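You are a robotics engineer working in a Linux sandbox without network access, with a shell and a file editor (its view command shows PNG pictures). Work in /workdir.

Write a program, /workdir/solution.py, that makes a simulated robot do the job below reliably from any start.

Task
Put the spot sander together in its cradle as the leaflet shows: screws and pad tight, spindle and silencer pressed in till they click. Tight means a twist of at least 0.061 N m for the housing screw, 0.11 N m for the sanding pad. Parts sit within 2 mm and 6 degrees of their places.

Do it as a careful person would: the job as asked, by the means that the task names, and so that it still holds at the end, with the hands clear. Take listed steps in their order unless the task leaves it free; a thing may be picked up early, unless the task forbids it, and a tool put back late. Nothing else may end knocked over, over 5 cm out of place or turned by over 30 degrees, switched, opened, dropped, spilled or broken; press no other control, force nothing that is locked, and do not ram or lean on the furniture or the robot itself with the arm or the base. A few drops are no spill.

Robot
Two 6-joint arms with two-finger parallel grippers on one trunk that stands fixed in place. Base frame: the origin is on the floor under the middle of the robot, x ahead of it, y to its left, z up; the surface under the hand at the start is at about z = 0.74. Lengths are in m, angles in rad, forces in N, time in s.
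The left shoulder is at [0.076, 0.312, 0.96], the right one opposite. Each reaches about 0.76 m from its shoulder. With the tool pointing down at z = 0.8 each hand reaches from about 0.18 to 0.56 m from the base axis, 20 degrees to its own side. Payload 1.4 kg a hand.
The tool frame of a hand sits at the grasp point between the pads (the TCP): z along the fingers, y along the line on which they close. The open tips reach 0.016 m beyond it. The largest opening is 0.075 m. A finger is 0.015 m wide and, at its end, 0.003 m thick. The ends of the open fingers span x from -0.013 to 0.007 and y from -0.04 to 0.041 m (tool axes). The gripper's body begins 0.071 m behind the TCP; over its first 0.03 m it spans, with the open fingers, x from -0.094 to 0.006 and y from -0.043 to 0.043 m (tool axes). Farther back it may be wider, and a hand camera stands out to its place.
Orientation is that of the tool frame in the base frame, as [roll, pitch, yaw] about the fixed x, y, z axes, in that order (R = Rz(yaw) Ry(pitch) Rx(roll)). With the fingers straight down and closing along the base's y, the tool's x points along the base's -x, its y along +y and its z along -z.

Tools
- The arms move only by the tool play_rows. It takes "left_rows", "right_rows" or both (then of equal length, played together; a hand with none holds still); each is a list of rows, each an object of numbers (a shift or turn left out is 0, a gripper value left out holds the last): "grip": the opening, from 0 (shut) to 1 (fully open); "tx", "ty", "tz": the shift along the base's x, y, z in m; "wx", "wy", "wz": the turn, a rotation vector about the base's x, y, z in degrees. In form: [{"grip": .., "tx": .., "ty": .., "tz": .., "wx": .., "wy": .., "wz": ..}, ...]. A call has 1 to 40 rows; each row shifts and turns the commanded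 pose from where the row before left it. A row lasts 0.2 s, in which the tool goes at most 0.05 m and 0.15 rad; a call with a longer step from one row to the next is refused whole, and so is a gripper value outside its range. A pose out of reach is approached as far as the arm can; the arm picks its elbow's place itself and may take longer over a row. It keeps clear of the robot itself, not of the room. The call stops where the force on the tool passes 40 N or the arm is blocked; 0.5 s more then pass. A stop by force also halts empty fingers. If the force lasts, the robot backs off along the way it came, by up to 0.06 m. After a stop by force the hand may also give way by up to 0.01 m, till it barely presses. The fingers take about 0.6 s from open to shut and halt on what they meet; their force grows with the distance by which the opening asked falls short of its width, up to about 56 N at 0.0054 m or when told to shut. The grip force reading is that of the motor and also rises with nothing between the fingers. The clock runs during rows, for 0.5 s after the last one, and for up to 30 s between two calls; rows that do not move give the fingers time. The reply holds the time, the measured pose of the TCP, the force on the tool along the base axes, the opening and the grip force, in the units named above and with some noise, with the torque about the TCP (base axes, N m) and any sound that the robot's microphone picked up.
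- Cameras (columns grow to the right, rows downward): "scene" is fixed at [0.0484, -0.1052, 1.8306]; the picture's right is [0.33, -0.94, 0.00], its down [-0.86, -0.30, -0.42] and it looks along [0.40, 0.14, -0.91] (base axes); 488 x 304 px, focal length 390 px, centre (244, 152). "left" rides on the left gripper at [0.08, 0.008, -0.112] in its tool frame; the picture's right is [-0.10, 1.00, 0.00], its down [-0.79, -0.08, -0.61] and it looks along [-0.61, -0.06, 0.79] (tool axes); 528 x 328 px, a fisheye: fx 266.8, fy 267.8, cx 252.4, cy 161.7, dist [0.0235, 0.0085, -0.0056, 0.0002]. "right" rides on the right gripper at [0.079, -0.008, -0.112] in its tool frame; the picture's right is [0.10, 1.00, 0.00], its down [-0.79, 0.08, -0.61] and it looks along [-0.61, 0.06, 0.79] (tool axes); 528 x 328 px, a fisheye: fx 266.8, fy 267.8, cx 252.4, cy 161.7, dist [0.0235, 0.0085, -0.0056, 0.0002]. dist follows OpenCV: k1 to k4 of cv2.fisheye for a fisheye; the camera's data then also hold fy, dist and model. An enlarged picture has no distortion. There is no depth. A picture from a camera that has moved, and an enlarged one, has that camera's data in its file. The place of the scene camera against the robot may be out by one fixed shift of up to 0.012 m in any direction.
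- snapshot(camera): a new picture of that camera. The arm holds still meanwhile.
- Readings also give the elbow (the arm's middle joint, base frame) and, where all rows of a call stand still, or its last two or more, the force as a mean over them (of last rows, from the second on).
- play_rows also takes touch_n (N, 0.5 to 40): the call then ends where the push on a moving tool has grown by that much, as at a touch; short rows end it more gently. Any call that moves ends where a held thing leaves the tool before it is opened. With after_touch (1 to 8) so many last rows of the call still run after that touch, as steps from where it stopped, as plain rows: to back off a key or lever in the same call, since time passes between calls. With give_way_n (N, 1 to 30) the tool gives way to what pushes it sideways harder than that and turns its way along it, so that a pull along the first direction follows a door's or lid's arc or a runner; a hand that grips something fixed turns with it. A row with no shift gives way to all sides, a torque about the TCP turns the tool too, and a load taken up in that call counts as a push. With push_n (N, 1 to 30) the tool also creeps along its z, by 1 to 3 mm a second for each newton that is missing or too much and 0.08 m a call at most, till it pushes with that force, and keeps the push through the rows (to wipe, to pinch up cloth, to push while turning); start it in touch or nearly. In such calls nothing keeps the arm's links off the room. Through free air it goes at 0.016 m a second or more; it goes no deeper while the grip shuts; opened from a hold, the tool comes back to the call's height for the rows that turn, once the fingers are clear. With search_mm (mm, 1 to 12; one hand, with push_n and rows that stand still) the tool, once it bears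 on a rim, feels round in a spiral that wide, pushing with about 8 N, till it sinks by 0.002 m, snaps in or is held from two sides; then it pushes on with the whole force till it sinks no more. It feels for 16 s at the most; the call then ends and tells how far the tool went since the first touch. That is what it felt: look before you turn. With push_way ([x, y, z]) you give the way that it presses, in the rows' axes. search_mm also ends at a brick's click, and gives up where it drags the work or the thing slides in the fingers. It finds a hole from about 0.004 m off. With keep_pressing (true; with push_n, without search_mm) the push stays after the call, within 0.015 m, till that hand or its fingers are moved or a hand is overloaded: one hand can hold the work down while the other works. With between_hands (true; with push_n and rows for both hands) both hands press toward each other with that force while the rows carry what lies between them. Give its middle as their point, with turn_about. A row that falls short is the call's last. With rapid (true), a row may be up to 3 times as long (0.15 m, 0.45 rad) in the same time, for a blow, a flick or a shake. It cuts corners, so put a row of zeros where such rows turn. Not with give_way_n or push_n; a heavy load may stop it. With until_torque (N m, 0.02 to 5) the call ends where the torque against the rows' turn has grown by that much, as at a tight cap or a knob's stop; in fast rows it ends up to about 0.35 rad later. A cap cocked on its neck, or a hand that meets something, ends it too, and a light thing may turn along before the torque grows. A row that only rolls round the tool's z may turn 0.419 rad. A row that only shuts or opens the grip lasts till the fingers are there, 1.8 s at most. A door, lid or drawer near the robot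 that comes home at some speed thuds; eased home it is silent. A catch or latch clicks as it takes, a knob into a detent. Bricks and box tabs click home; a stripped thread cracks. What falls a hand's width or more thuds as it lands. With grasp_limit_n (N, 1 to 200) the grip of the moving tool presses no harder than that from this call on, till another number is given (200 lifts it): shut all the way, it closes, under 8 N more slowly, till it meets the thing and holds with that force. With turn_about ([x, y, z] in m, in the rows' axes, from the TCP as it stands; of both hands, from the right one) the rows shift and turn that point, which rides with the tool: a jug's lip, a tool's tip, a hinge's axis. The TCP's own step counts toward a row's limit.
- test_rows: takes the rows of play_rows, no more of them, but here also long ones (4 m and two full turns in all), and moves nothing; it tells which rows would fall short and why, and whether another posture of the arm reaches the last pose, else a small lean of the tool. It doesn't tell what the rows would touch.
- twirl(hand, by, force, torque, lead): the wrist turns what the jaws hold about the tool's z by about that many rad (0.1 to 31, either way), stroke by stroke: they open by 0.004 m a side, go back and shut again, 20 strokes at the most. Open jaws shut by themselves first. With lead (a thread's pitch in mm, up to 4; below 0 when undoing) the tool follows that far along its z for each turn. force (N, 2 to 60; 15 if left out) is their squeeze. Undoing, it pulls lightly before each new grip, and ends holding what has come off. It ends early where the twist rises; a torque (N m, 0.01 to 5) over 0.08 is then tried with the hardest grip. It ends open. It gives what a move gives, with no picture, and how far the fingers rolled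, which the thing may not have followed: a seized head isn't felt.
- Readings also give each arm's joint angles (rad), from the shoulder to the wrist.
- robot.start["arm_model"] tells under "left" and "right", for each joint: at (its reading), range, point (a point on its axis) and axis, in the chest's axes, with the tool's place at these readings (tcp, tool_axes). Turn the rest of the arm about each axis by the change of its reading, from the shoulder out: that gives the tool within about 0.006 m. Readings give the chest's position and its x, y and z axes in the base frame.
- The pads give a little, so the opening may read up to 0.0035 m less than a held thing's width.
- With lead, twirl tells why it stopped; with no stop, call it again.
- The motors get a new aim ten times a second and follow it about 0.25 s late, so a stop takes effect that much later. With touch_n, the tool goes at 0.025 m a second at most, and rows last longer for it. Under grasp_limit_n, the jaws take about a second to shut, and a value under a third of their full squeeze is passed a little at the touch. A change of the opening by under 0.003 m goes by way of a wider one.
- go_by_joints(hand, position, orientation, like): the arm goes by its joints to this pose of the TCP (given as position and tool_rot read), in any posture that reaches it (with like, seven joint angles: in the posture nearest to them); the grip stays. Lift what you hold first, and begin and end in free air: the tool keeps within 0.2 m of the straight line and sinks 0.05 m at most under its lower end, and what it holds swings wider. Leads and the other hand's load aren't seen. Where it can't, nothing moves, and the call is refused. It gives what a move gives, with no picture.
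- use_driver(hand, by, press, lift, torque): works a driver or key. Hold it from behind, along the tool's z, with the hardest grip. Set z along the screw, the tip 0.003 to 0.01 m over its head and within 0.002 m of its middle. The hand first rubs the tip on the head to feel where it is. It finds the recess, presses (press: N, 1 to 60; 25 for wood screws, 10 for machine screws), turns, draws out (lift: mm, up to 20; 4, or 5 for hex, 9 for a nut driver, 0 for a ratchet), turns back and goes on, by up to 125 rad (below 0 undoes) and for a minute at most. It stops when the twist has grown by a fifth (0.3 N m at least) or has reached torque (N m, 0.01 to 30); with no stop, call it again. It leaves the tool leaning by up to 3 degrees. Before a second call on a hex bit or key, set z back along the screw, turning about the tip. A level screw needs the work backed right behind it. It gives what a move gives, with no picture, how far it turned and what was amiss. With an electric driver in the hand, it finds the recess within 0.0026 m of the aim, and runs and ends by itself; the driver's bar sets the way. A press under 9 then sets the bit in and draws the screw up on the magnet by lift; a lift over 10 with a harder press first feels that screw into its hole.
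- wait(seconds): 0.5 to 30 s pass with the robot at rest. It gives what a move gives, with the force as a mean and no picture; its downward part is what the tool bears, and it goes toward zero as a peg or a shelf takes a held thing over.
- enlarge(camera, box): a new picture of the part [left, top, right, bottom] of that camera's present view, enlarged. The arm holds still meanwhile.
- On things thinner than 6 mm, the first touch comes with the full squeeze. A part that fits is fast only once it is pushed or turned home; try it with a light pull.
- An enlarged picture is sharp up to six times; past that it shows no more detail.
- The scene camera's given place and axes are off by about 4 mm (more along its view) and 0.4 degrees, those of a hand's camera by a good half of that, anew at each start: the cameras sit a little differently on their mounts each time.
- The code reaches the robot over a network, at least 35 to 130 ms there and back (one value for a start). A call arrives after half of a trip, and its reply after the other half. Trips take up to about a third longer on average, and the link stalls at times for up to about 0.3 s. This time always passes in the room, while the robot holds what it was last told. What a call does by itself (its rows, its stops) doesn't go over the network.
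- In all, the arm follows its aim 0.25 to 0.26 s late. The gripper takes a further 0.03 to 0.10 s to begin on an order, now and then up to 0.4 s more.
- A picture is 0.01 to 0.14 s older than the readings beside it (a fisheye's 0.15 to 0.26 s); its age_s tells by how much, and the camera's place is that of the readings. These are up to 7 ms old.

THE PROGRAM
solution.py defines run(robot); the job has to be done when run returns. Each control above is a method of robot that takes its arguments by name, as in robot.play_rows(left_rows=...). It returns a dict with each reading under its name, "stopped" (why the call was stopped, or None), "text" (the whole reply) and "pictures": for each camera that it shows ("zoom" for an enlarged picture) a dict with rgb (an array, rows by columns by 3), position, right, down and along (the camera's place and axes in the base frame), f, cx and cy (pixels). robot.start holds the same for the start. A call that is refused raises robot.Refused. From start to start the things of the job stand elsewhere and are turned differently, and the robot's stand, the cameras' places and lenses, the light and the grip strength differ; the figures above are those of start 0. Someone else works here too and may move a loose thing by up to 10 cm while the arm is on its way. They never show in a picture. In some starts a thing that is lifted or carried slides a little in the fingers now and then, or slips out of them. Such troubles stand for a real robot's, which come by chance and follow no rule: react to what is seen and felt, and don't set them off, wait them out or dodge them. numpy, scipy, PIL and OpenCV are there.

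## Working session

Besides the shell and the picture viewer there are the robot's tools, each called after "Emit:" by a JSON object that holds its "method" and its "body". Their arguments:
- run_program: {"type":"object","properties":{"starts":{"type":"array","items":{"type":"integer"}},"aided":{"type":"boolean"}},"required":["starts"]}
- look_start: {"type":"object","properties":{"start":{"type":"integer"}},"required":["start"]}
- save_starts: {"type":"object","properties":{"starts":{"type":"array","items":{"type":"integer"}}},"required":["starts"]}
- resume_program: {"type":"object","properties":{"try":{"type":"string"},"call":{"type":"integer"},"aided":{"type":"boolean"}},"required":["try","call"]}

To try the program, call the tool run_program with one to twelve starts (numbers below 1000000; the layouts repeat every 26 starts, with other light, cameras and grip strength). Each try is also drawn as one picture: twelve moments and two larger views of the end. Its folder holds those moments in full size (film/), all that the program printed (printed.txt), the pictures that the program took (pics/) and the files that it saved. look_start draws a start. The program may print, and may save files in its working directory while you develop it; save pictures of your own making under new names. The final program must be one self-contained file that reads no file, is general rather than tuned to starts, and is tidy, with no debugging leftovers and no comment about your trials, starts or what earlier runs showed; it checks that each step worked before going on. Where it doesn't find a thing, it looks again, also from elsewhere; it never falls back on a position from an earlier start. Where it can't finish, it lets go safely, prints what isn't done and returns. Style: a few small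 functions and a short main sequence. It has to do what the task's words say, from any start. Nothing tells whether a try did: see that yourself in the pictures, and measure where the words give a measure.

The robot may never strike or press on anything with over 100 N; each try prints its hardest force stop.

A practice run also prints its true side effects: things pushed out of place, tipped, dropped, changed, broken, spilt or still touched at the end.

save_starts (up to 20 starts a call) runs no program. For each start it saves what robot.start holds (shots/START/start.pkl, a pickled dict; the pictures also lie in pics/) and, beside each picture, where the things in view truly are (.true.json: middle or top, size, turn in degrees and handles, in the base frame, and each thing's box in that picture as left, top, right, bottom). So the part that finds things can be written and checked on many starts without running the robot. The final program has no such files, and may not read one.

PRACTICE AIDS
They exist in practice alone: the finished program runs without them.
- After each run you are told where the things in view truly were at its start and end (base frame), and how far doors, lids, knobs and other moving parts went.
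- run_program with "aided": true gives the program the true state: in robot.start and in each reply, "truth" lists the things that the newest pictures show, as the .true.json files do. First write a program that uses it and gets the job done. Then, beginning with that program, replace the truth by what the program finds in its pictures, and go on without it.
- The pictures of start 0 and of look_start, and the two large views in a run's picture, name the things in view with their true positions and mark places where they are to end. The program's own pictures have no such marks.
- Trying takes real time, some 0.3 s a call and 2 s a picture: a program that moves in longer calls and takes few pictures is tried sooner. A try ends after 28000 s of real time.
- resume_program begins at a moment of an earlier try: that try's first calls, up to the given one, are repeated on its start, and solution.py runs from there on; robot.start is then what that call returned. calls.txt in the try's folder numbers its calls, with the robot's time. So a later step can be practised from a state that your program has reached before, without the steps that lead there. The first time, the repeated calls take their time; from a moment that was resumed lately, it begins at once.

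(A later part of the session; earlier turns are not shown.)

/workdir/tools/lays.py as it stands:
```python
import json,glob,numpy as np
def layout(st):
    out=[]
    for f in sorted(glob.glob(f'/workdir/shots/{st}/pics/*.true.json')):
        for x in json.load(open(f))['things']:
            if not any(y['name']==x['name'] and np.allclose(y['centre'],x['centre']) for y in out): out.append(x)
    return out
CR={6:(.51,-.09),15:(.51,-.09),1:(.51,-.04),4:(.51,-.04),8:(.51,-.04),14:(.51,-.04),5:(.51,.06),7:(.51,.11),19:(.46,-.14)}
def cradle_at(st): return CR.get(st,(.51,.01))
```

```bash
cd /workdir; cat src/d_vision.py; sed -n 1,140p src/c_models.py
```

```text
# ---------------------------------------------------------------- fitting shapes to pictures

def camera_pose(picture):
    axes = np.array([picture['right'], picture['down'], picture['along']]).T
    return pose(picture['position'], Rotation.from_matrix(axes).as_matrix())


def hidden_from(eye, points, blockers):
    hidden = np.zeros(len(points), bool)
    for shape, T, grow in blockers if len(points) else ():
        own, own_eye = carry(inv(T), points), carry(inv(T), eye)
        rays = own_eye - own
        nearest = own + rays * np.clip(((shape.middle - own) * rays).sum(1) / (rays * rays).sum(1), 0, 1)[:, None]
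        near = np.linalg.norm(nearest - shape.middle, axis=1) < np.linalg.norm(shape.high - shape.low) / 2 + 2 * abs(grow)
        near &= ~hidden
        if near.any():
            hidden[near] = shape.hides(own[near], own_eye, grow)
    return hidden


class View:
    """An undistorted picture, its camera's pose, and what blocks its sight as (shape, pose, margin)."""

    def __init__(self, picture, T=None):
        self.rgb, self.f = picture['rgb'], picture['f']
        self.centre = np.array([picture['cx'], picture['cy']]) - 0.5
        self.T = camera_pose(picture) if T is None else T
        self.size = np.array(self.rgb.shape[1::-1])
        self.tone = cv2.GaussianBlur(np.log(self.rgb.astype(np.float32) + 25), (0, 0), 0.7)
        self.blockers = []

    def shift(self, change):
        self.T = change @ self.T
        self.blockers = [(shape, change @ T, grow) for shape, T, grow in self.blockers]

    def pixels(self, points):
        p = carry(inv(self.T), points)
        return p[..., :2] / np.maximum(p[..., 2:], 1e-3) * self.f + self.centre

    def rays(self, pixels):
        p = (np.asarray(pixels, float) - self.centre) / self.f
        return np.concatenate([p, np.ones_like(p[..., :1])], -1) @ self.T[:3, :3].T

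    def inside(self, pixels, margin):
        return ((pixels > margin) & (pixels < self.size - 1 - margin)).all(-1)

    def blocked(self, points, blockers):
        return hidden_from(self.T[:3, 3], points, blockers)

    def edges(self, group, T, margin=3):
        """The edge samples of a group of (shape, pose) at T that this view should show, in T's frame."""
        placed = [(shape, T @ at, -0.12 * MM) for shape, at in group]
        found = []
        for shape, at in group:
            P, D, dark = shape.outline(carry(inv(T @ at), self.T[:3, 3]))
            found.append(np.stack([carry(at, P), D @ at[:3, :3].T, dark @ at[:3, :3].T], 1))
        found = np.vstack(found)
        found = found[self.inside(self.pixels(carry(T, found[:, 0])), margin)]
        return found[~self.blocked(carry(T, found[:, 0]), placed + self.blockers)]

    def project(self, samples, T):
        """Pixels of edge samples, their normals (toward the dark side, if known) and whether that is known."""
        X = carry(T, samples[:, 0])
        uv = self.pixels(X)
        along = unit(self.pixels(X + 1e-4 * samples[:, 1] @ T[:3, :3].T) - uv)
        normal = np.c_[-along[:, 1], along[:, 0]]
        side = np.sign(((self.pixels(X + 1e-4 * samples[:, 2] @ T[:3, :3].T) - uv) * normal).sum(1).round(9))
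        return uv, normal * np.where(side == 0, 1, side)[:, None], side != 0

    def sample(self, image, pixels):
        pixels = pixels.astype(np.float32)
        return cv2.remap(image, pixels[..., 0], pixels[..., 1], cv2.INTER_LINEAR, borderMode=cv2.BORDER_REPLICATE)

    def nearest_edges(self, uv, normal, signed, reach):
        """For each sample, the offset along its normal of the likeliest edge, and that edge's clarity (0 to 1)."""
        steps = np.arange(-np.ceil(reach) - 2, np.ceil(reach) + 3)
        line = uv[:, None] + steps[:, None] * normal[:, None]
        along = np.c_[normal[:, 1], -normal[:, 0]][:, None]
        tone = sum(self.sample(self.tone, line + k * along) for k in (-1.5, 0, 1.5)) / 3
        slope = tone[:, 2:] - tone[:, :-2]
        strength = np.linalg.norm(slope, axis=2)
        strength *= ~(signed[:, None] & (slope.sum(2) > 0))
        left, mid, right = strength[:, :-2], strength[:, 1:-1], strength[:, 2:]
        offset = steps[2:-2] + 0.5 * (left - right) / np.minimum(left - 2 * mid + right, -1e-6)
        clarity = np.where((mid >= left) & (mid > right) & (mid > FAINT_EDGE), mid / (mid + CLEAR_EDGE), 0)
        best = (clarity * np.exp(-0.7 * np.minimum(offset / reach, 9) ** 2)).argmax(1)[:, None]
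        clarity = np.take_along_axis(clarity, best, 1)[:, 0]
        return np.where(clarity > 0, np.take_along_axis(offset, best, 1)[:, 0], 99), clarity

    def edge_maps(self):
        """How clearly an edge runs through each pixel, for eight directions, at half size."""
        if not hasattr(self, 'maps'):
            half = cv2.resize(self.tone, None, fx=0.5, fy=0.5, interpolation=cv2.INTER_AREA)
            gx, gy = cv2.Sobel(half, -1, 1, 0) / 4, cv2.Sobel(half, -1, 0, 1) / 4
            whole = np.sqrt((gx ** 2 + gy ** 2).sum(2)) + 1e-6
            self.maps = []
            for a in np.arange(8) * np.pi / 8:
                part = np.linalg.norm(gx * np.cos(a) + gy * np.sin(a), axis=2).astype(np.float32)
                clarity = cv2.GaussianBlur((part / whole) ** 6 * whole ** 2 / (whole ** 2 + 0.02), (0, 0), 0.8)
                self.maps.append(np.pad(clarity, BORDER, constant_values=0.15))
        return self.maps


FAINT_EDGE, CLEAR_EDGE, BORDER = 0.035, 0.12, 200


def best_shifts(view, group, T, reach, count=1):
    """The shifts in the picture, up to reach pixels, that lay most of the group's edges on edges, each after its score."""
    reach = min(reach, 260)
    samples = view.edges(group, T, -reach / 2)
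    if len(samples) < 10:
        return [(0, np.zeros(2))]
    uv, normal, _ = view.project(samples[::1 + len(samples) // 500], T)
    r, maps = int(reach / 2) + 1, view.edge_maps()
    bins = np.round(np.arctan2(normal[:, 1], normal[:, 0]) * 8 / np.pi).astype(int) % 8
    score = np.zeros((2 * r + 1, 2 * r + 1), np.float32)
    for (x, y), k in zip(np.round(uv / 2 - 0.25).astype(int) + BORDER, bins):
        score += maps[k][y - r:y + r + 1, x - r:x + r + 1]
    peaks = np.argwhere(score == cv2.dilate(score, np.ones((7, 7))))
    peaks = peaks[np.argsort(-score[tuple(peaks.T)])[:count]]
    return [(score[y, x] / len(uv), 2.0 * np.array([x - r, y - r])) for y, x in peaks]


def swung(view, T, shift):
    """T turned about the camera so that it moves by that shift in the picture."""
    eye = view.T[:3, 3]
    at = np.clip(view.pixels(T[:3, 3]), 0, view.size)
    a, b = unit(view.rays([at, at + shift]))
    R = rot(np.cross(a, b))
    return pose(eye + R @ (T[:3, 3] - eye), R @ T[:3, :3])


def doubt(shift, turn):
    """The covariance of a pose that is known to so many mm and degrees."""
    return np.diag(np.r_[np.broadcast_to(shift, 3) * MM, np.broadcast_to(turn, 3) * DEG] ** 2)


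Fit = namedtuple('Fit', 'T cov match count')


def fit(views, group, T, cov, reaches=(8, 5, 3, 2), prior=None):
    """Refines the pose of a group of shapes on the edges in the views. match is the share of edges found.

    A seventh unknown, the group's size, keeps a small thing's distance from being trusted too much.
    """
    prior, stiffness = T if prior is None else prior, block_diag(np.linalg.inv(cov), 1)
    H, hits = stiffness, np.zeros(0)
    size = max((shape.high - shape.low)[:2].min() for shape, _ in group)
    for k, reach in enumerate(reaches):
        if k in (0, len(reaches) - 2):
            seen = [(view, view.edges(group, T)) for view in views]
            seen = [(view, samples) for view, samples in seen if len(samples) > 3]
        if not seen:
            break
        rows, offsets, clarity = [], [], []
        for view, samples in seen:
            uv, normal, signed = view.project(samples, T)
            offset, clear = view.nearest_edges(uv, normal, signed, reach)
            X = carry(T, samples[:, 0])
            p = carry(inv(view.T), X)
            pull = np.c_[normal, -(normal * p[:, :2]).sum(1) / p[:, 2]] * view.f / p[:, 2:] @ view.T[:3, :3].T
            rows.append(np.c_[pull, np.cross(X - T[:3, 3], pull)])
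            offsets.append(offset)
            clarity.append(clear)
        J, offset, clarity = np.vstack(rows), np.concatenate(offsets), np.concatenate(clarity)
        J = np.c_[J, J[:, :3] @ (T[:3, 3] - views[0].T[:3, 3]) * SIZE_NOISE / size]
        d, home = np.zeros(7), np.r_[gap(T, prior), 0]
        for width in (1.0, 0.6, 0.4, 0.35):
            w = clarity / (1 + ((offset - J @ d) / (width * reach)) ** 2) ** 2 / EDGE_NOISE ** 2
            H = J.T @ (J * w[:, None]) + stiffness
            d = np.linalg.solve(H, J.T @ (w * offset) + stiffness @ home)
        hits = np.exp(-0.5 * (offset - J @ d) ** 2) * np.minimum(clarity * 2, 1)
        T = nudged(T, d[:6])
    return Fit(T, np.linalg.inv(H)[:6, :6], hits.mean() if len(hits) else 0.0, len(hits))


EDGE_NOISE, SIZE_NOISE = 1.5, 0.12 * MM


def best_turn(view, group, T, period):
    """T turned about its own z to where the group's holes, slots and marks show best."""
    def score(turned):
        samples = marks[~view.blocked(carry(turned, marks[:, 0]), view.blockers)]
        if len(samples) == 0:
            return 0
        offset, clarity = view.nearest_edges(*view.project(samples, turned), 4)
        return (clarity * np.exp(-0.5 * (offset / 2.5) ** 2)).sum() / (len(samples) + 0.2 * len(marks))
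    shape = group[0][0]
    marks = np.stack([shape.points, shape.tangents, shape.dark], 1)
    marks = marks[shape.dark.any(1) & (np.hypot(*shape.points[:, :2].T) > 7.5 * MM)]
    return max((T @ flat(yaw=a) for a in np.arange(0, period, 1.5 * DEG)), key=score)


def search(view, group, T, cov, reach, period=0, enough=0.8):
    """The best fit of a group within reach (m) of T, at any turn if it has a period."""
    best = None
    for _, shift in best_shifts(view, group, T, reach * view.f / np.linalg.norm(T[:3, 3] - view.T[:3, 3]), 6):
        start = pose(swung(view, T, shift)[:3, 3], T[:3, :3])
        found = fit([view], group, start, cov, (12, 8, 5, 3, 2), T)
        for _ in range(2 if period else 0):
            found = fit([view], group, best_turn(view, group, found.T, period), cov, (8, 5, 3, 2))
        if best is None or found.match > best.match:
            best = found
        if best.match > enough:
            break
    return best


# ---------------------------------------------------------------- the bench and the parts
# The bench frame stands on the table under the sander's axis, with the handle along -y.

PINS = [polar(23.5, a) for a in (30, 150)]
SCREW_HOLES = [polar(32.8, a) for a in (90, 210, 330)]
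SILENCER_HOLE = (0, -66.05)
VANE_PLACES, SCREW_PLACES = (-68, -34, 0, 34, 68), (100, 68, 36)


def cradle_shape():
    s = Shape(2.5).box((119.5, 169.6), 0, 11.1, (0, -15), edges='t')
    for side in (-1, 1):
        s.ring(3.9, 12.4, (48 * side, 58.2)).ring(3.9, 12.4, (48 * side, -88.4))
        s.box((13.7, 23.8), 12.5, 33.7, (21.63 * side, -68.05))
    for a in (90, 200, 340):
        s.box((15.74, 27.8), 12.5, 33.7, polar(46.65, a), a)
    return s


def head_shape():
    s = Shape(2.0).disc(38, 12, 38, rims=(1,), wall=False).bore(14.2, 35, 38, rims=(0, 1)).bore(6.45, 20, 35)
    for at in SCREW_HOLES:
        s.bore(2.5, 20, 38, at, dark=1)
    for at in PINS:
        s.disc(1.8, 38, 71, at, rims=())
    s.box((28, 46.8), 12, 36.6, (0, -60.5), edges='t').bore(5.26, 20, 36.6, SILENCER_HOLE, dark=1)
    return s.box((7.5, 7.2), 38, 45, (0, -34.5), edges='').box((18, 50), 14, 34, (0, -108), edges='')


def pinned_shape(height):
    s = Shape().disc(27.9, 0, height)
    for at in PINS:
        s.bore(2.2, 0, height, at, dark=1)
    return s


def rotor_shape():
    s = Shape(1).disc(16, 2, 22, rims=()).disc(9, 0, 2, rims=(), wall=False).bore(6.33, 0, 22, dark=1)
    s.ring(16, 2, gaps=(72 * DEG, 2.4)).ring(16, 22, gaps=(72 * DEG, 2.4))
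    for a in range(0, 360, 72):
        R = rot((0, 0, a * DEG))
        s.box((9, 3.56), 0, 22, polar(12.64, a), a, edges='', hollow=True)
        s.line(R @ [8.14, -1.78, 22], R @ [8.14, 1.78, 22], R[:, 0])
        for y in (-1.78, 1.78):
            s.line(R @ [8.14, y, 22], R @ [15.9, y, 22], -np.sign(y) * R[:, 1]).line(R @ [15.9, y, 2], R @ [15.9, y, 22])
    return s


def housing_shape():
    s = Shape(2).disc(38, 0, 44).disc(18, 44, 55.6).bore(6.63, 0, 55.6, dark=1).bore(28.3, -1, 40, rims=())
    for at in SCREW_HOLES:
        s.bore(2.44, 0, 44, at, dark=1)
    for side in (-1, 1):
        s.line((1.6 * side, -19, 44.1), (1.6 * side, -37.5, 44.1), (side, 0, 0))
    return s


def rack_shapes():
    vanes = Shape(2).box((24, 170), 0, 13.85, edges='ts')
    for y in VANE_PLACES:
        vanes.box((8.2, 3.6), 7, 14, (0, y), edges='t', hollow=True)
    screws = Shape(2.5).box((40, 240), 0, 45, edges='ts').bore(6.4, 0, 45, (0, -65), dark=1).bore(5.5, 36, 45, (0, -2), dark=1)
    for y in SCREW_PLACES:
        screws.bore(2.8, 9, 45, (0, y), dark=1)
    return vanes, screws, Shape(2.5).box((36, 170), 0, 43.8, edges='ts').bore(4.5, 36, 43.8, (0, 45), dark=1)


CRADLE, HEAD = cradle_shape(), head_shape()
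VANE_RACK, SCREW_RACK, PAD_RACK = rack_shapes()
HEX_KEY = Shape().box((70, 25), 102, 130, (-1, -53), edges='').disc(5, 40, 110, (0, -53), rims=(), wall=False)
LEAFLET = Shape().hull([(x, y, z) for x, z in ((-5, 0), (148, 265), (200, 0)) for y in (-215, 215)])
TRUNK = Shape().box((390, 900), -100, 140, edges='')

BEARING = Shape(1).disc(13.8, 0, 8).bore(6.56, 0, 8, rims=(0, 1)).ring(11.83, 8, dark=1).ring(8.55, 8, dark=-1)
BRONZE_PLATE = pinned_shape(8).bore(9.5, 0, 8)
GREY_PLATE = pinned_shape(8).bore(14.45, 3, 8, rims=(0, 1)).bore(6.75, 0, 3)
CYLINDER = pinned_shape(20).bore(18.86, 0, 20, (0, -2), rims=(0, 1))
ROTOR, HOUSING = rotor_shape(), housing_shape()
VANE = Shape(0.8).box((7.5, 2.9), 0, 19)
SCREW = Shape(0.8).disc(2.4, 0, 50.2, rims=()).ring(2.35, 0.1).ring(2.35, 0.11).disc(4, 50.2, 55)
SPINDLE = Shape().disc(6.09, 4, 60.3, rims=()).disc(4, 0, 4, rims=(), wall=False).disc(19.8, 60.3, 75.9, rims=(0,))
SPINDLE.ring(19.5, 75.9).bore(4.85, 67, 75.9)
SILENCER = Shape(1).disc(5, 0, 9.1, rims=(0,)).disc(8.05, 9.1, 13.1).disc(7, 13.1, 28, rims=(1,))
PAD = Shape(2).disc(4, 0, 14.5, rims=()).disc(31, 14.5, 26.9)


# ---------------------------------------------------------------- the hand, in the tool frame

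FINGER_SECTIONS = np.array([(16, 5.6, -4.5, 2.2), (3, 6.9, -14.6, 4.6), (-12, 7.6, -26, 7), (-25, 8.2, -37, 11.5),
                            (-45, 9.2, -58, 19), (-60, 10, -94, 23)])


def finger_shape(side):
    """A finger with its pad at y = 0. A section is its z, the x of its two edges and its thickness."""
    s = Shape(1)
    corners = np.array([[(x, y * side, z) for x in (front, back) for y in (0, thick)] for z, front, back, thick in FINGER_SECTIONS])
    for a, b in zip(corners, corners[1:]):
        s.hull(np.vstack([a, b]))
    outer = np.array([(6.3, 3.18, 14.8), (6.9, 4.88, 3), (7.3, 6.05, -5), (7.6, 6.92, -12), (8.2, 11.45, -25)])
    inner = np.array([(5.6, 0.53, 16), (-4.5, 0.16, 16), (-23, 0.16, -8), (-36, 0.96, -25)])
    for points, dark in ((outer * (1, side, 1), -side), (inner * (1, side, 1), side)):
            s.line(a, b, (0, dark, 0))
    for _ in range(3):
        s.line((5.6, 0.3 * side, 16), (5.6, 1.3 * side, 16), -UP)
    return s


FINGERS = {side: finger_shape(side) for side in (-1, 1)}
PALM = Shape().box((112, 100), -78, -56, (-40, 0), edges='').disc(32, -200, -78, (-44, 0), rims=(), wall=False)
CAMERA = Shape().box((110, 40), -136, -102, (48, 0), edges='')
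LINK = Shape().disc(55, -50, 50)


def fingers(width):
    return [(FINGERS[side], flat(y=side * width / 2)) for side in (-1, 1)]


def finger_balls():
    """Balls (x, y, z, radius) that fill the finger on the +y side."""
    balls = []
    for z in (15, 13, 10.5, 8, 5, 2, -1, -4, -8, -12, -17, -22, -28, -35, -43, -52):
        front, back, thick = (np.interp(-z, -FINGER_SECTIONS[:, 0], FINGER_SECTIONS[:, k]) for k in (1, 2, 3))
        r = min(thick / 2, 5)
        for y in {r, thick - r}:
            balls += [(x, y, z, r) for x in np.linspace(front - r, back + r, int((front - back) / max(2.2, 1.3 * r)) + 1)]
    return np.array(balls) * MM


FINGER_BALLS = finger_balls()
PALM_BALLS = np.array([(x, y, -68, 12) for x in range(0, -91, -15) for y in range(-48, 49, 16)]
                      + [(x, 0, -122, 10) for x in range(-5, 76, 10)] + [(85, y, -118, 16) for y in (-8, 8)]
                      + [(-44, 0, z, 40) for z in (-110, -140, -170, -200)]) * MM


def hand_balls(width):
    finger = FINGER_BALLS + [0, width / 2, 0, 0]
    return np.vstack([finger, finger * [1, -1, 1, 1], PALM_BALLS])
```

```bash
cd /workdir; cat tools/sim.py tools/an16.py tools/ed.py tools/t2.py; ls runs | tail -14; ls runs/022_start7 | head -100 | tr '\n' ' '
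```

```text
exec(open('/workdir/tools/lib.py').read())
from lays import *
class Fake:
    def __init__(s,st): s.start=pickle.load(open(f'/workdir/shots/{st}/start.pkl','rb'))
def fake_bench(st):
    C=np.array([*cradle_at(st),.74]);b=Bench(Fake(st));b.centre_on(C-AHEAD);k=0
    for r,t in zip(b.racks,((60,240),(-25,-300),(80,-290))): r.place=at(*t,0)
    find_leaflet(b)
    nm={'bronze end plate':b.bronze,'slotted rotor':b.rotor,'motor cylinder':b.cylinder,'grey end plate':b.grey,'motor housing':b.housing}
    for x in layout(st):
        p=np.array(x['centre'])-C
        if x['name'] in nm: nm[x['name']].place=flat(p[0],p[1],0,(x['yaw']+(0 if 'rotor' in x['name'] else 90))*DEG)
        if x['name']=='ball bearing': b.bearings[k].place=flat(p[0],p[1]);k+=1
        if x['name']=='sander spindle': b.spindle.place=flat(*p,(x['yaw']-90)*DEG)@pose(R=rot((0,76.2*DEG,0)))@flat(0,0,-.038)
    return b
VERBOSE=False
def fp(T): return fmt(gap(I4,T))
def log(*a): print(*a)
def lean_of(T): return np.arcsin(-T[2,0])/DEG
def head_of(T): return np.arctan2(-T[0,1],T[1,1])/DEG
exec(open('/workdir/tools/sim.py').read())
from PIL import Image
def load(run,n):
    j=json.load(open(f'/workdir/runs/{run}/pics/{n:03d}_zoom.json'));j['rgb']=np.array(Image.open(f'/workdir/runs/{run}/pics/{n:03d}_zoom.png').convert('RGB'));return j
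def state(run,k): return pickle.load(open(glob.glob(f'/workdir/runs/{run}/s_*_{k:02d}_*.pkl')[0],'rb'))
def view_of(run,n,st,h=0):
    a=st['arms'][h];m=Calibration(a['hand'],[0,0,0]);m.__dict__.update(a['model']);p=load(run,n)
    q=joints(a['hand'],camera_pose(p)@inv(a['mount']));return View(p,m.true_pose(q)@a['lens']@pose(R=rot(m.x[33:]))),q
if __name__=='__main__' and sys.argv[0].endswith('an16.py'):
    run='022_start3';st=state(run,2);g=[(CRADLE,I4),(HEAD,I4)]
    for n in (22,23,120,121,122,127,137,138,139,156,157,158):
        v,q=view_of(run,n,st)
        best=max((search(v,g,swung(v,I4,np.array([0,dy])),doubt(20,8),.04) for dy in(0,-70,-140,-200)),key=lambda f:f.match)
        cam=inv(best.T)@v.T
        T=cam@inv(st['arms'][0]['lens']);m=Calibration('left',[0,0,0]);m.__dict__.update(st['arms'][0]['model'])
        print(n,'q',q,'m %.2f'%best.match,'cam err',fmt(gap(v.T,cam)),'dq',((m.read_joints(T)-q)*1e3).round())
def sub(f,a,b):
    f='/workdir/'+(f if '/' in f else next('src/'+x for x in __import__('os').listdir('/workdir/src') if x.startswith(f+'_')))
    s=open(f).read(); assert s.count(a)==1,(f,a,s.count(a)); open(f,'w').write(s.replace(a,b))
def span(f,a,b,new):
    f='/workdir/'+(f if '/' in f else next('src/'+x for x in __import__('os').listdir('/workdir/src') if x.startswith(f+'_')))
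    s=open(f).read(); assert s.count(a)==1,(f,a,s.count(a)); i=s.index(a); j=s.index(b,i+1) if b else len(s); open(f,'w').write(s[:i]+new+s[j:])
exec(open('/workdir/tools/sim.py').read())
for st in map(int,sys.argv[1:]):
    b=fake_bench(st);o=f'{st:2d}';t=time.time();choose_twin(b,*b.bearings)
    for p in(b.bearings[0],b.bronze,b.rotor,b.cylinder,b.vanes[0],b.vanes[4],b.grey,b.bearings[1],b.housing,*b.screws,b.spindle,b.silencer,b.pad):
        a,g,e=best_grasp(b,p)
        o+=f" | {p.name[:3]} {a.hand[0]}{e:.1f}@{lean_of(g):.0f}" if e>-9 else f" | {p.name[:3]} pick{best_grasp(b,p,False)[2]:.1f} goal{max(b.goal_ease(a,p).max() for a in b.arms):.1f}"
        p.sits=p.seat.pose
        if p.name in('screw','pad'):
            a,_,s=max(strokes_for(b,p),key=lambda way: len(way[2]) - 8 * abs(way[1]));o+=f' S{a.hand[0]}{len(s)*4}@{lean_of(s[0]):.0f}'
    print(o,round(time.time()-t))
021_start5
021_start7
022_start0
022_start1
022_start11
022_start16
022_start17
022_start19
022_start2
022_start3
022_start4
022_start5
022_start6
022_start7
calls.txt data.pkl film film.png log.txt o0001_CRADLE.jpg o0003_fingers.jpg o0005_fingers.jpg o0007_CRADLE.jpg o0010_CRADLE.jpg o0013_CRADLE.jpg o0018_CRADLE.jpg o0024_CRADLE.jpg o0029_CRADLE.jpg o0035_CRADLE.jpg o0037_CRADLE.jpg o0040_CRADLE.jpg o0042_CRADLE.jpg o0045_BEARING.jpg o0050_BEARING.jpg o0052_BEARING.jpg o0052_CRADLE.jpg o0054_BEARING.jpg o0054_CRADLE.jpg o0056_BEARING.jpg o0056_CRADLE.jpg o0058_BEARING.jpg o0058_CRADLE.jpg o0060_BEARING.jpg o0060_CRADLE.jpg o0062_BEARING.jpg o0062_CRADLE.jpg o0064_BEARING.jpg o0064_CRADLE.jpg o0066_BEARING.jpg o0066_CRADLE.jpg o0068_BEARING.jpg o0068_CRADLE.jpg o0070_BEARING.jpg o0070_CRADLE.jpg o0074_BEARING.jpg o0074_CRADLE.jpg o0076_BRONZE_PLATE.jpg o0082_BRONZE_PLATE.jpg o0084_BRONZE_PLATE.jpg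 o0084_CRADLE.jpg o0086_BRONZE_PLATE.jpg o0086_CRADLE.jpg o0088_BRONZE_PLATE.jpg o0088_CRADLE.jpg o0090_BRONZE_PLATE.jpg o0090_CRADLE.jpg o0092_BRONZE_PLATE.jpg o0092_CRADLE.jpg o0094_BRONZE_PLATE.jpg o0094_CRADLE.jpg o0098_BRONZE_PLATE.jpg o0098_CRADLE.jpg o0100_ROTOR.jpg o0104_ROTOR.jpg o0106_CRADLE.jpg o0106_ROTOR.jpg o0108_CRADLE.jpg o0108_ROTOR.jpg o0110_CRADLE.jpg o0110_ROTOR.jpg o0112_CRADLE.jpg o0112_ROTOR.jpg o0114_CRADLE.jpg o0114_ROTOR.jpg o0116_CRADLE.jpg o0116_ROTOR.jpg o0118_CRADLE.jpg o0118_ROTOR.jpg o0120_CRADLE.jpg o0120_ROTOR.jpg o0122_CRADLE.jpg o0122_ROTOR.jpg o0126_CRADLE.jpg o0126_ROTOR.jpg o0130_CRADLE.jpg o0130_ROTOR.jpg o0132_CYLINDER.jpg o0137_CRADLE.jpg o0143_CYLINDER.jpg o0148_CYLINDER.jpg o0150_CRADLE.jpg o0150_CYLINDER.jpg o0152_CRADLE.jpg o0152_CYLINDER.jpg o0154_CRADLE.jpg o0154_CYLINDER.jpg o0156_CRADLE.jpg o0156_CYLINDER.jpg o0158_CRADLE.jpg o0158_CYLINDER.jpg o0162_CRADLE.jpg o0162_CYLINDER.jpg o0164_VANE_RACK.jpg o0169_VANE_RACK.jpg 
```

```bash
cd /workdir; for s in 7 2 0; do echo == $s; grep -n -A32 "===== 5" runs/022_start$s/log.txt | cut -c1-170; done; ls runs/022_start7 | grep -i vane | tr '\n' ' '; ls runs/022_start0 | grep -i vane | tr '\n' ' '; ls runs/022_start7/pics | tail -5; cat src/b_shape.py | sed -n 1,139p
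```

```text
== 7
90:162 ===== 5 fitting the vane
91-162 ##### vane left ease 0.91 direct True lean 12.0
92-164    in rack 0.9 [-0.1 -0.0 -0.0 -0.0 -0.1 -0.3] [66.7 239.9 0.0 -0.0 -0.0 -0.2]
93-164    located [7.1 -0.2 0.0 -0.0 -0.1 -0.3]
94-169    see VANE_RACK 0.51 234 [-4.4 -0.8 -6.8 0.3 -1.2 -0.1]
95-169    in rack 0.64 [0.2 0.1 0.0 0.1 0.1 0.1] [61.7 238.5 -0.0 0.0 -0.0 -0.4]
96-169    width 2.0 in hand err [5.2 0.0 3.9]
97-171    seat ease 0.93 heading -54.79 lean 10.86
98-173    see VANE 0.59 81 [0.0 0.1 -0.2 0.1 -0.1 0.1]
99-175    miss out -0.30 across 0.17 z -0.6 [-0.1   0.64 -0.34] False [-3.  1. 11. -7. -3. -6.]
100-177    down 0 out 1.45 across 0.09 in by 4.6 [-0.37  0.08 -0.75]
101-179    home 3.0 out 1.11 across 0.11 height 15.1 [-0.37  0.25 -0.55]
102-182    home 3.0 out -1.22 across 0.33 height 15.0 [-0.21  0.74 -0.62]
103-185    home 6.0 out -1.94 across 0.64 height 15.1 [ 0.06  0.93 -0.98]
104-188    see VANE 0.58 52 [-0.0 -0.0 0.1 0.0 -0.1 0.1]
105-188    home 6.0 out -3.01 across 0.59 height 15.2 [ 0.23  1.11 -0.68]
106-191    home 9.0 out -3.71 across 0.51 height 15.0 [ 0.3   1.33 -0.31]
107-191    rotor off 0.43 turn -0.43 [0.2 0.4 44.0 0.0 0.0 54.2]
108-194 raceback (most recent call last): | File "solution.py", line 2037, in run | File "solution.py", line 2021, in job | File "solution.py", line 1892, in mount | File
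109-194 END real 753 cpu 56 sim 320.9
== 2
77:133 ===== 5 fitting the vane
78-133 ##### vane left ease 0.82 direct True lean 18.0
79-135    in rack 0.93 [-0.1 -0.0 -0.0 -0.0 -0.1 -0.3] [58.5 238.4 -0.0 0.0 -0.0 -0.3]
80-135    located [-2.1 -1.5 -0.0 0.0 -0.1 -0.7]
81-138    in rack 0.0 [0.0 0.0 0.0 0.0 0.0 0.0] [58.6 239.0 -0.0 0.0 -0.0 -0.3]
82-138    width 2.2 in hand err [-2.1 0.0 -1.3]
83-140    held [0.87] [-0.1 -0.0 -0.8 -0.1 0.0 0.0]
84-140    seat ease 0.89 heading -53.15 lean 17.4
85-144    miss out -0.46 across -0.45 z 2.8 [-0.32 -0.1  -0.63] False [-3.  9. -2.  0. -2. -4.]
86-146    miss out 1.42 across 0.88 z 2.9 [-0.08 -0.38 -0.06] True [-0.  3.  5. -2. -5. -1.]
87-148    miss out -0.20 across 0.03 z -2.2 [-0.08  0.17 -0.09] True [-2.  1.  3. -3. -2. -3.]
88-150    down 0 out -0.29 across -0.13 in by 3.4 [ 0.06  0.41 -0.1 ]
89-152    see VANE 0.0 0 [0.0 -0.0 0.0 0.0 0.0 0.0]
90-152    see VANE 0.0 0 [0.0 -0.0 0.0 0.0 0.0 0.0]
91-152    held [0.0, 0.0] [0.0 0.0 0.0 -0.0 -0.0 -0.0]
92-152 TROUBLE the vane does not show in the fingers
93-153    seat ease 0.89 heading -53.59 lean 17.52
94-157    miss out 0.22 across -1.72 z 2.4 [-0.49 -0.42 -0.38] False [-3.  9. -2.  0. -2. -4.]
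95-159    miss out 1.88 across -0.20 z -0.0 [ 0.03 -0.33 -0.05] True [  2.  -2.  14. -10.  -8.  -2.]
96-161    miss out -0.57 across -0.27 z 3.2 [-0.2  -0.29 -0.11] True [  1.   1.  11. -12.  -8.  -3.]
97-163    miss out 0.10 across -0.54 z 4.0 [-0.49 -0.22  0.26] True [  0.   2.  10. -11.  -4.  -2.]
98-165    miss out -0.02 across -0.49 z 4.1 [-0.66 -0.33 -0.08] True [-2.  4.  7. -8. -2. -4.]
99-167    see VANE 0.41 34 [-0.1 -0.1 0.1 -0.0 0.0 0.0]
100-167    held [0.41, 0.64] [-3.5 -0.1 -5.1 -0.0 -1.7 -0.0]
101-167    miss out -1.61 across 0.97 z -5.6 [1.13 1.06 0.02] True [ -3.   1.  12. -11.  -1.  -3.]
102-169    miss out -0.90 across 0.67 z -3.1 [ 0.55  0.4  -0.21] True [ -0. -17.  36. -29. -10.  -1.]
103-171    down 0 out -0.33 across 0.39 in by 2.7 [ 0.4   0.27 -0.01]
104-173    see VANE 0.0 0 [-0.0 -0.0 -0.0 0.0 0.0 0.0]
105-173    see VANE 0.0 0 [-0.0 -0.0 -0.0 0.0 0.0 0.0]
106-173    held [0.0, 0.0] [0.0 -0.0 0.0 -0.0 -0.0 -0.0]
107-173 TROUBLE the vane does not show in the fingers
108-174    seat ease 0.89 heading -53.25 lean 17.1
109-178    miss out 0.58 across -0.37 z 2.6 [-0.43 -0.54 -0.17] False [-3.  9. -2.  0. -2. -4.]
== 0
79:134 ===== 5 fitting the vane
80-134 ##### vane left ease 0.81 direct True lean 18.0
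81-136    in rack 0.96 [-0.1 -0.0 -0.0 0.0 -0.1 -0.2] [59.0 238.7 -0.0 0.0 -0.0 -0.2]
82-136    located [-1.3 -1.3 -0.0 0.0 -0.1 -0.7]
83-139    in rack 0.0 [0.0 0.0 0.0 0.0 0.0 0.0] [59.1 239.2 -0.0 0.0 -0.0 -0.4]
84-139    width 2.0 in hand err [-1.4 -0.0 -1.2]
85-141    held [0.89] [-0.1 -0.4 -0.5 -0.1 0.1 -0.1]
86-141    seat ease 0.9 heading -54.53 lean 17.29
87-145    miss out -0.50 across -0.83 z 2.6 [-0.27  0.03 -0.34] False [-3. 11. -3. -1. -4. -2.]
88-147    miss out -0.11 across 0.51 z 0.5 [-0.07 -0.09  0.41] True [ 1.  8. -2.  0. -6.  1.]
89-149    miss out 0.98 across 0.52 z 3.1 [-0.12 -0.16  0.06] True [-1.  5.  1. -3. -4. -4.]
90-151    miss out -0.91 across 0.39 z -3.1 [ 0.06  0.26 -0.16] True [-1.  5. -4.  1. -2. -4.]
91-153    miss out -0.66 across -0.56 z -1.2 [-0.32  0.2  -0.12] True [-2.  9. -3.  0. -0. -3.]
92-155    miss out -0.03 across 0.13 z 3.0 [-0.5  -0.17  0.19] True [-3.  7.  4. -4. -2. -3.]
93-157    miss out 0.29 across 0.60 z -1.5 [ 0.06  0.36 -0.  ] True [-4.  5.  8. -8.  3. -7.]
94-159    down 0 out 0.23 across 0.15 in by 2.2 [0.04 0.35 0.24]
95-161    see VANE 0.0 0 [0.0 0.0 0.0 -0.0 -0.0 -0.0]
96-161    see VANE 0.0 0 [0.0 0.0 0.0 -0.0 -0.0 -0.0]
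97-161    held [0.0, 0.0] [0.0 0.0 0.0 -0.0 -0.0 -0.0]
98-161 TROUBLE the vane does not show in the fingers
99-162    seat ease 0.89 heading -54.14 lean 17.5
100-166    miss out 0.76 across -0.61 z 2.8 [-0.37 -0.13  0.03] False [-3. 11. -3. -1. -4. -2.]
101-168    miss out -0.27 across 0.98 z -0.3 [-0.05 -0.14  0.25] True [ 1.  8. -5.  0. -4. -3.]
102-170    miss out 0.53 across 0.20 z 0.9 [-0.18  0.11 -0.29] True [-1.  5.  2. -5. -1. -4.]
103-172    down 0 out 0.52 across 0.08 in by 4.6 [-0.1   0.21 -0.31]
104-174    see VANE 0.0 0 [-0.0 0.0 0.0 -0.0 0.0 0.0]
105-174    see VANE 0.0 0 [-0.0 0.0 0.0 -0.0 0.0 0.0]
106-174    held [0.0, 0.0] [0.0 0.0 0.0 -0.0 0.0 -0.0]
107-174 TROUBLE the vane does not show in the fingers
108-175    seat ease 0.89 heading -54.06 lean 17.69
109-179    miss out 0.79 across 0.14 z 1.6 [-0.22 -0.17 -0.15] False [-3. 11. -3. -1. -4. -2.]
110-181    down 0 out 0.72 across -0.03 in by 5.1 [-0.12  0.02 -0.09]
111-183    see VANE 0.0 0 [-0.0 0.0 0.0 -0.0 -0.0 -0.0]
o0164_VANE_RACK.jpg o0169_VANE_RACK.jpg o0171_VANE.jpg o0173_VANE.jpg o0175_VANE.jpg o0177_VANE.jpg o0179_VANE.jpg o0182_VANE.jpg o0185_VANE.jpg o0188_VANE.jpg o0191_VANE.jpg o0136_VANE_RACK.jpg o0139_VANE_RACK.jpg o0141_VANE.jpg o0143_VANE.jpg o0145_VANE.jpg o0147_VANE.jpg o0149_VANE.jpg o0151_VANE.jpg o0153_VANE.jpg o0155_VANE.jpg o0157_VANE.jpg o0159_VANE.jpg o0161_VANE.jpg o0164_VANE.jpg o0166_VANE.jpg o0168_VANE.jpg o0170_VANE.jpg o0172_VANE.jpg o0174_VANE.jpg o0177_VANE.jpg o0179_VANE.jpg o0181_VANE.jpg o0183_VANE.jpg o0186_VANE.jpg o0188_VANE.jpg o0190_VANE.jpg o0192_VANE.jpg o0195_VANE.jpg o0197_VANE.jpg o0199_VANE.jpg o0201_VANE.jpg 215_zoom.png
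218_zoom.json
218_zoom.png
222_zoom.json
222_zoom.png


# ---------------------------------------------------------------- shapes (built in mm, kept in m)

def polar(r, degrees):
    return r * np.cos(degrees * DEG), r * np.sin(degrees * DEG)


class Shape:
    """Solids and hollows for telling what hides what, and sample points along the edges."""

    def __init__(self, step=1.5):
        self.step, self.solids, self.tops, self.hollows, self.walls = step, [], [], [], []
        self.points, self.tangents, self.dark = np.zeros((0, 3)), np.zeros((0, 3)), np.zeros((0, 3))
        self.low, self.high = np.full(3, np.inf), np.full(3, -np.inf)

    def _solid(self, solid, corners):
        self.solids.append(solid)
        self.tops.append(np.max(corners, 0)[2] * MM)
        self.low, self.high = np.min([self.low, *np.multiply(corners, MM)], 0), np.max([self.high, *np.multiply(corners, MM)], 0)

    @property
    def middle(self):
        return (self.low + self.high) / 2

    @property
    def radius(self):
        return np.hypot((self.high - self.low)[:2].max(), (self.high - self.low)[2]) / 2

    def _edge(self, points, tangents, dark=0.0):
        self.points = np.vstack([self.points, points * MM])
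        self.tangents = np.vstack([self.tangents, np.broadcast_to(tangents, points.shape)])
        self.dark = np.vstack([self.dark, np.broadcast_to(dark, points.shape)])
        return self

    def line(self, a, b, dark=0.0):
        a, b = np.array(a, float), np.array(b, float)
        length = np.linalg.norm(b - a)
        end = min(0.9, length / 4)
        along = np.linspace(end, length - end, max(2, int(length / self.step)))
        return self._edge(a + np.outer(along / length, b - a), (b - a) / length, dark)

    def ring(self, r, z, at=(0, 0), dark=0, gaps=None):
        """A circle; dark is 1 where its inside is the darker side, -1 where its outside is."""
        a = np.linspace(0, 2 * np.pi, max(14, int(2 * np.pi * r / self.step)), endpoint=False)
        if gaps is not None:
            a = a[np.abs(wrap(a, gaps[0])) * r > gaps[1]]
        out = np.c_[np.cos(a), np.sin(a), 0 * a]
        return self._edge(out * r + [*at, z], np.cross(UP, out), -dark * out)

    def disc(self, r, z0, z1, at=(0, 0), rims=(0, 1), wall=True):
        self._solid(np.array([*at, r, z0, z1]) * MM, [(at[0] - r, at[1] - r, z0), (at[0] + r, at[1] + r, z1)])
        for k in rims:
            self.ring(r, (z0, z1)[k], at)
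        if wall:
            self.walls += [np.array([*at, r, z]) * MM for z in np.linspace(z0 + 1, z1 - 1, max(2, int((z1 - z0) / self.step)))]
        return self

    def bore(self, r, z0, z1, at=(0, 0), rims=(1,), dark=0):
        self.hollows.append(np.array([*at, r, z0, z1 + 2]) * MM)
        for k in rims:
            self.ring(r, (z0, z1)[k], at, dark * k)
        return self

    def box(self, size, z0, z1, at=(0, 0), turn=0, edges='tsb', hollow=False):
        R = rot((0, 0, turn * DEG))
        c = np.array([[-1, -1, 0], [1, -1, 0], [1, 1, 0], [-1, 1, 0]]) * [size[0] / 2, size[1] / 2, 0] @ R.T + [*at, 0]
        normals = np.vstack([R.T, -R.T])
        half = np.array([size[0], size[1], z1 - z0 + 4 * hollow]) / 2
        planes = np.c_[normals, (normals @ [*at, (z0 + z1) / 2] + np.r_[half, half]) * MM]
        if hollow:
            self.hollows.append(planes)
        else:
            self._solid(planes, np.vstack([c + z0 * UP, c + z1 * UP]))
        for a, b in zip(c, np.roll(c, 1, 0)):
            for kind, p, q in (('t', a + z1 * UP, b + z1 * UP), ('s', a + z0 * UP, a + z1 * UP), ('b', a + z0 * UP, b + z0 * UP)):
                if kind in edges:
                    self.line(p, q)
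        return self

    def hull(self, corners):
        planes = np.unique(ConvexHull(np.array(corners, float) * MM).equations.round(7), axis=0)
        self._solid(planes * [1, 1, 1, -1], corners)
        return self

    def outline(self, eye):
        """Edge points, their tangents and dark sides, with the round walls' outlines as seen from the eye."""
        P, D = [self.points], [self.tangents]
        if self.walls:
            w = np.array(self.walls)
            to_eye = eye[:2] - w[:, :2]
            facing = np.arctan2(to_eye[:, 1], to_eye[:, 0])
            spread = np.arccos(np.minimum(w[:, 2] / np.linalg.norm(to_eye, axis=1), 1))
            for a in (facing + spread, facing - spread):
                P.append(np.c_[w[:, 0] + w[:, 2] * np.cos(a), w[:, 1] + w[:, 2] * np.sin(a), w[:, 3]])
                D.append(np.tile(UP, (len(w), 1)))
        P = np.vstack(P)
        return P, np.vstack(D), np.vstack([self.dark, np.zeros((len(P) - len(self.dark), 3))])

    def distance(self, points, floor):
        """About how far each point lies outside those solids that stand higher than the floor."""
        found = np.full(points.shape[:-1], np.inf)
        for s in (s for s, top in zip(self.solids, self.tops) if top > floor):
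            if s.ndim == 1:
                d = np.stack([np.hypot(points[..., 0] - s[0], points[..., 1] - s[1]) - s[2], s[3] - points[..., 2], points[..., 2] - s[4]], -1)
            else:
                d = points @ s[:, :3].T - s[:, 3]
            found = np.minimum(found, np.linalg.norm(np.maximum(d, 0), axis=-1) + np.minimum(d.max(-1), 0))
        return found

    def hides(self, points, eye, grow):
        """Which of the points the shape, grown by that much, hides from the eye."""
        rays = eye - points
        hidden = np.zeros(len(points), bool)
        hollows = [passage(h, points, rays, max(-grow, 0) + 1e-5) for h in self.hollows]
        for solid in self.solids:
            a, b = passage(solid, points, rays, grow)
            a = np.maximum(a, 0)
            if (a < b).any():
                for _ in range(2):
                    for enter, leave in hollows:
                        a = np.where((enter <= a) & (a < leave), leave, a)
                hidden |= a < np.minimum(b, 1)
        return hidden


def passage(solid, points, rays, grow):
    """Where rays enter and leave an upright cylinder (x, y, r, z0, z1) or a body bounded by planes."""
    a, b = np.full(len(points), -np.inf), np.full(len(points), np.inf)
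    if solid.ndim == 1:
        p, d = points[:, :2] - solid[:2], rays[:, :2]
        dd, pd = (d * d).sum(1) + 1e-18, (p * d).sum(1)
        root = np.sqrt(np.maximum(pd ** 2 - dd * ((p * p).sum(1) - (solid[2] + grow) ** 2), 0))
        a, b = (-pd - root) / dd, (-pd + root) / dd
        solid = np.array([[0, 0, 1, solid[4]], [0, 0, -1, -solid[3]]])
    speed = rays @ solid[:, :3].T + 1e-15
    t = (solid[:, 3] + grow - points @ solid[:, :3].T) / speed
    return (np.maximum(a, np.where(speed < 0, t, -np.inf).max(1)),
            np.minimum(b, np.where(speed > 0, t, np.inf).min(1)))
```

```bash
cd /workdir; cat tools/mont.py; r=runs/022_start7; q=runs/022_start0; python3 tools/mont.py v/a.png 3 1 $r/o0164_VANE_RACK.jpg $r/o0169_VANE_RACK.jpg $r/o0171_VANE.jpg $q/o0139_VANE_RACK.jpg $q/o0141_VANE.jpg $q/o0159_VANE.jpg
```

```text
import sys
from PIL import Image, ImageDraw
def mont(files,out,cols=2,scale=1.0,label=True):
    ims=[Image.open(f).convert('RGB') if isinstance(f,str) else Image.fromarray(f) for f in files]
    w=int(max(i.width for i in ims)*scale);h=int(max(i.height for i in ims)*scale)
    rows=(len(ims)+cols-1)//cols
    M=Image.new('RGB',(w*cols,h*rows))
    for k,i in enumerate(ims):
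        i=i.resize((int(i.width*scale),int(i.height*scale)),Image.BICUBIC)
        if label and isinstance(files[k],str): ImageDraw.Draw(i).text((2,2),'/'.join(files[k].split('/')[-3:]).replace('/pics',''),fill=(255,255,0))
        M.paste(i,((k%cols)*w,(k//cols)*h))
    M.save(out)
if __name__=='__main__':
    mont(sys.argv[4:],sys.argv[1],int(sys.argv[2]),float(sys.argv[3]))
```

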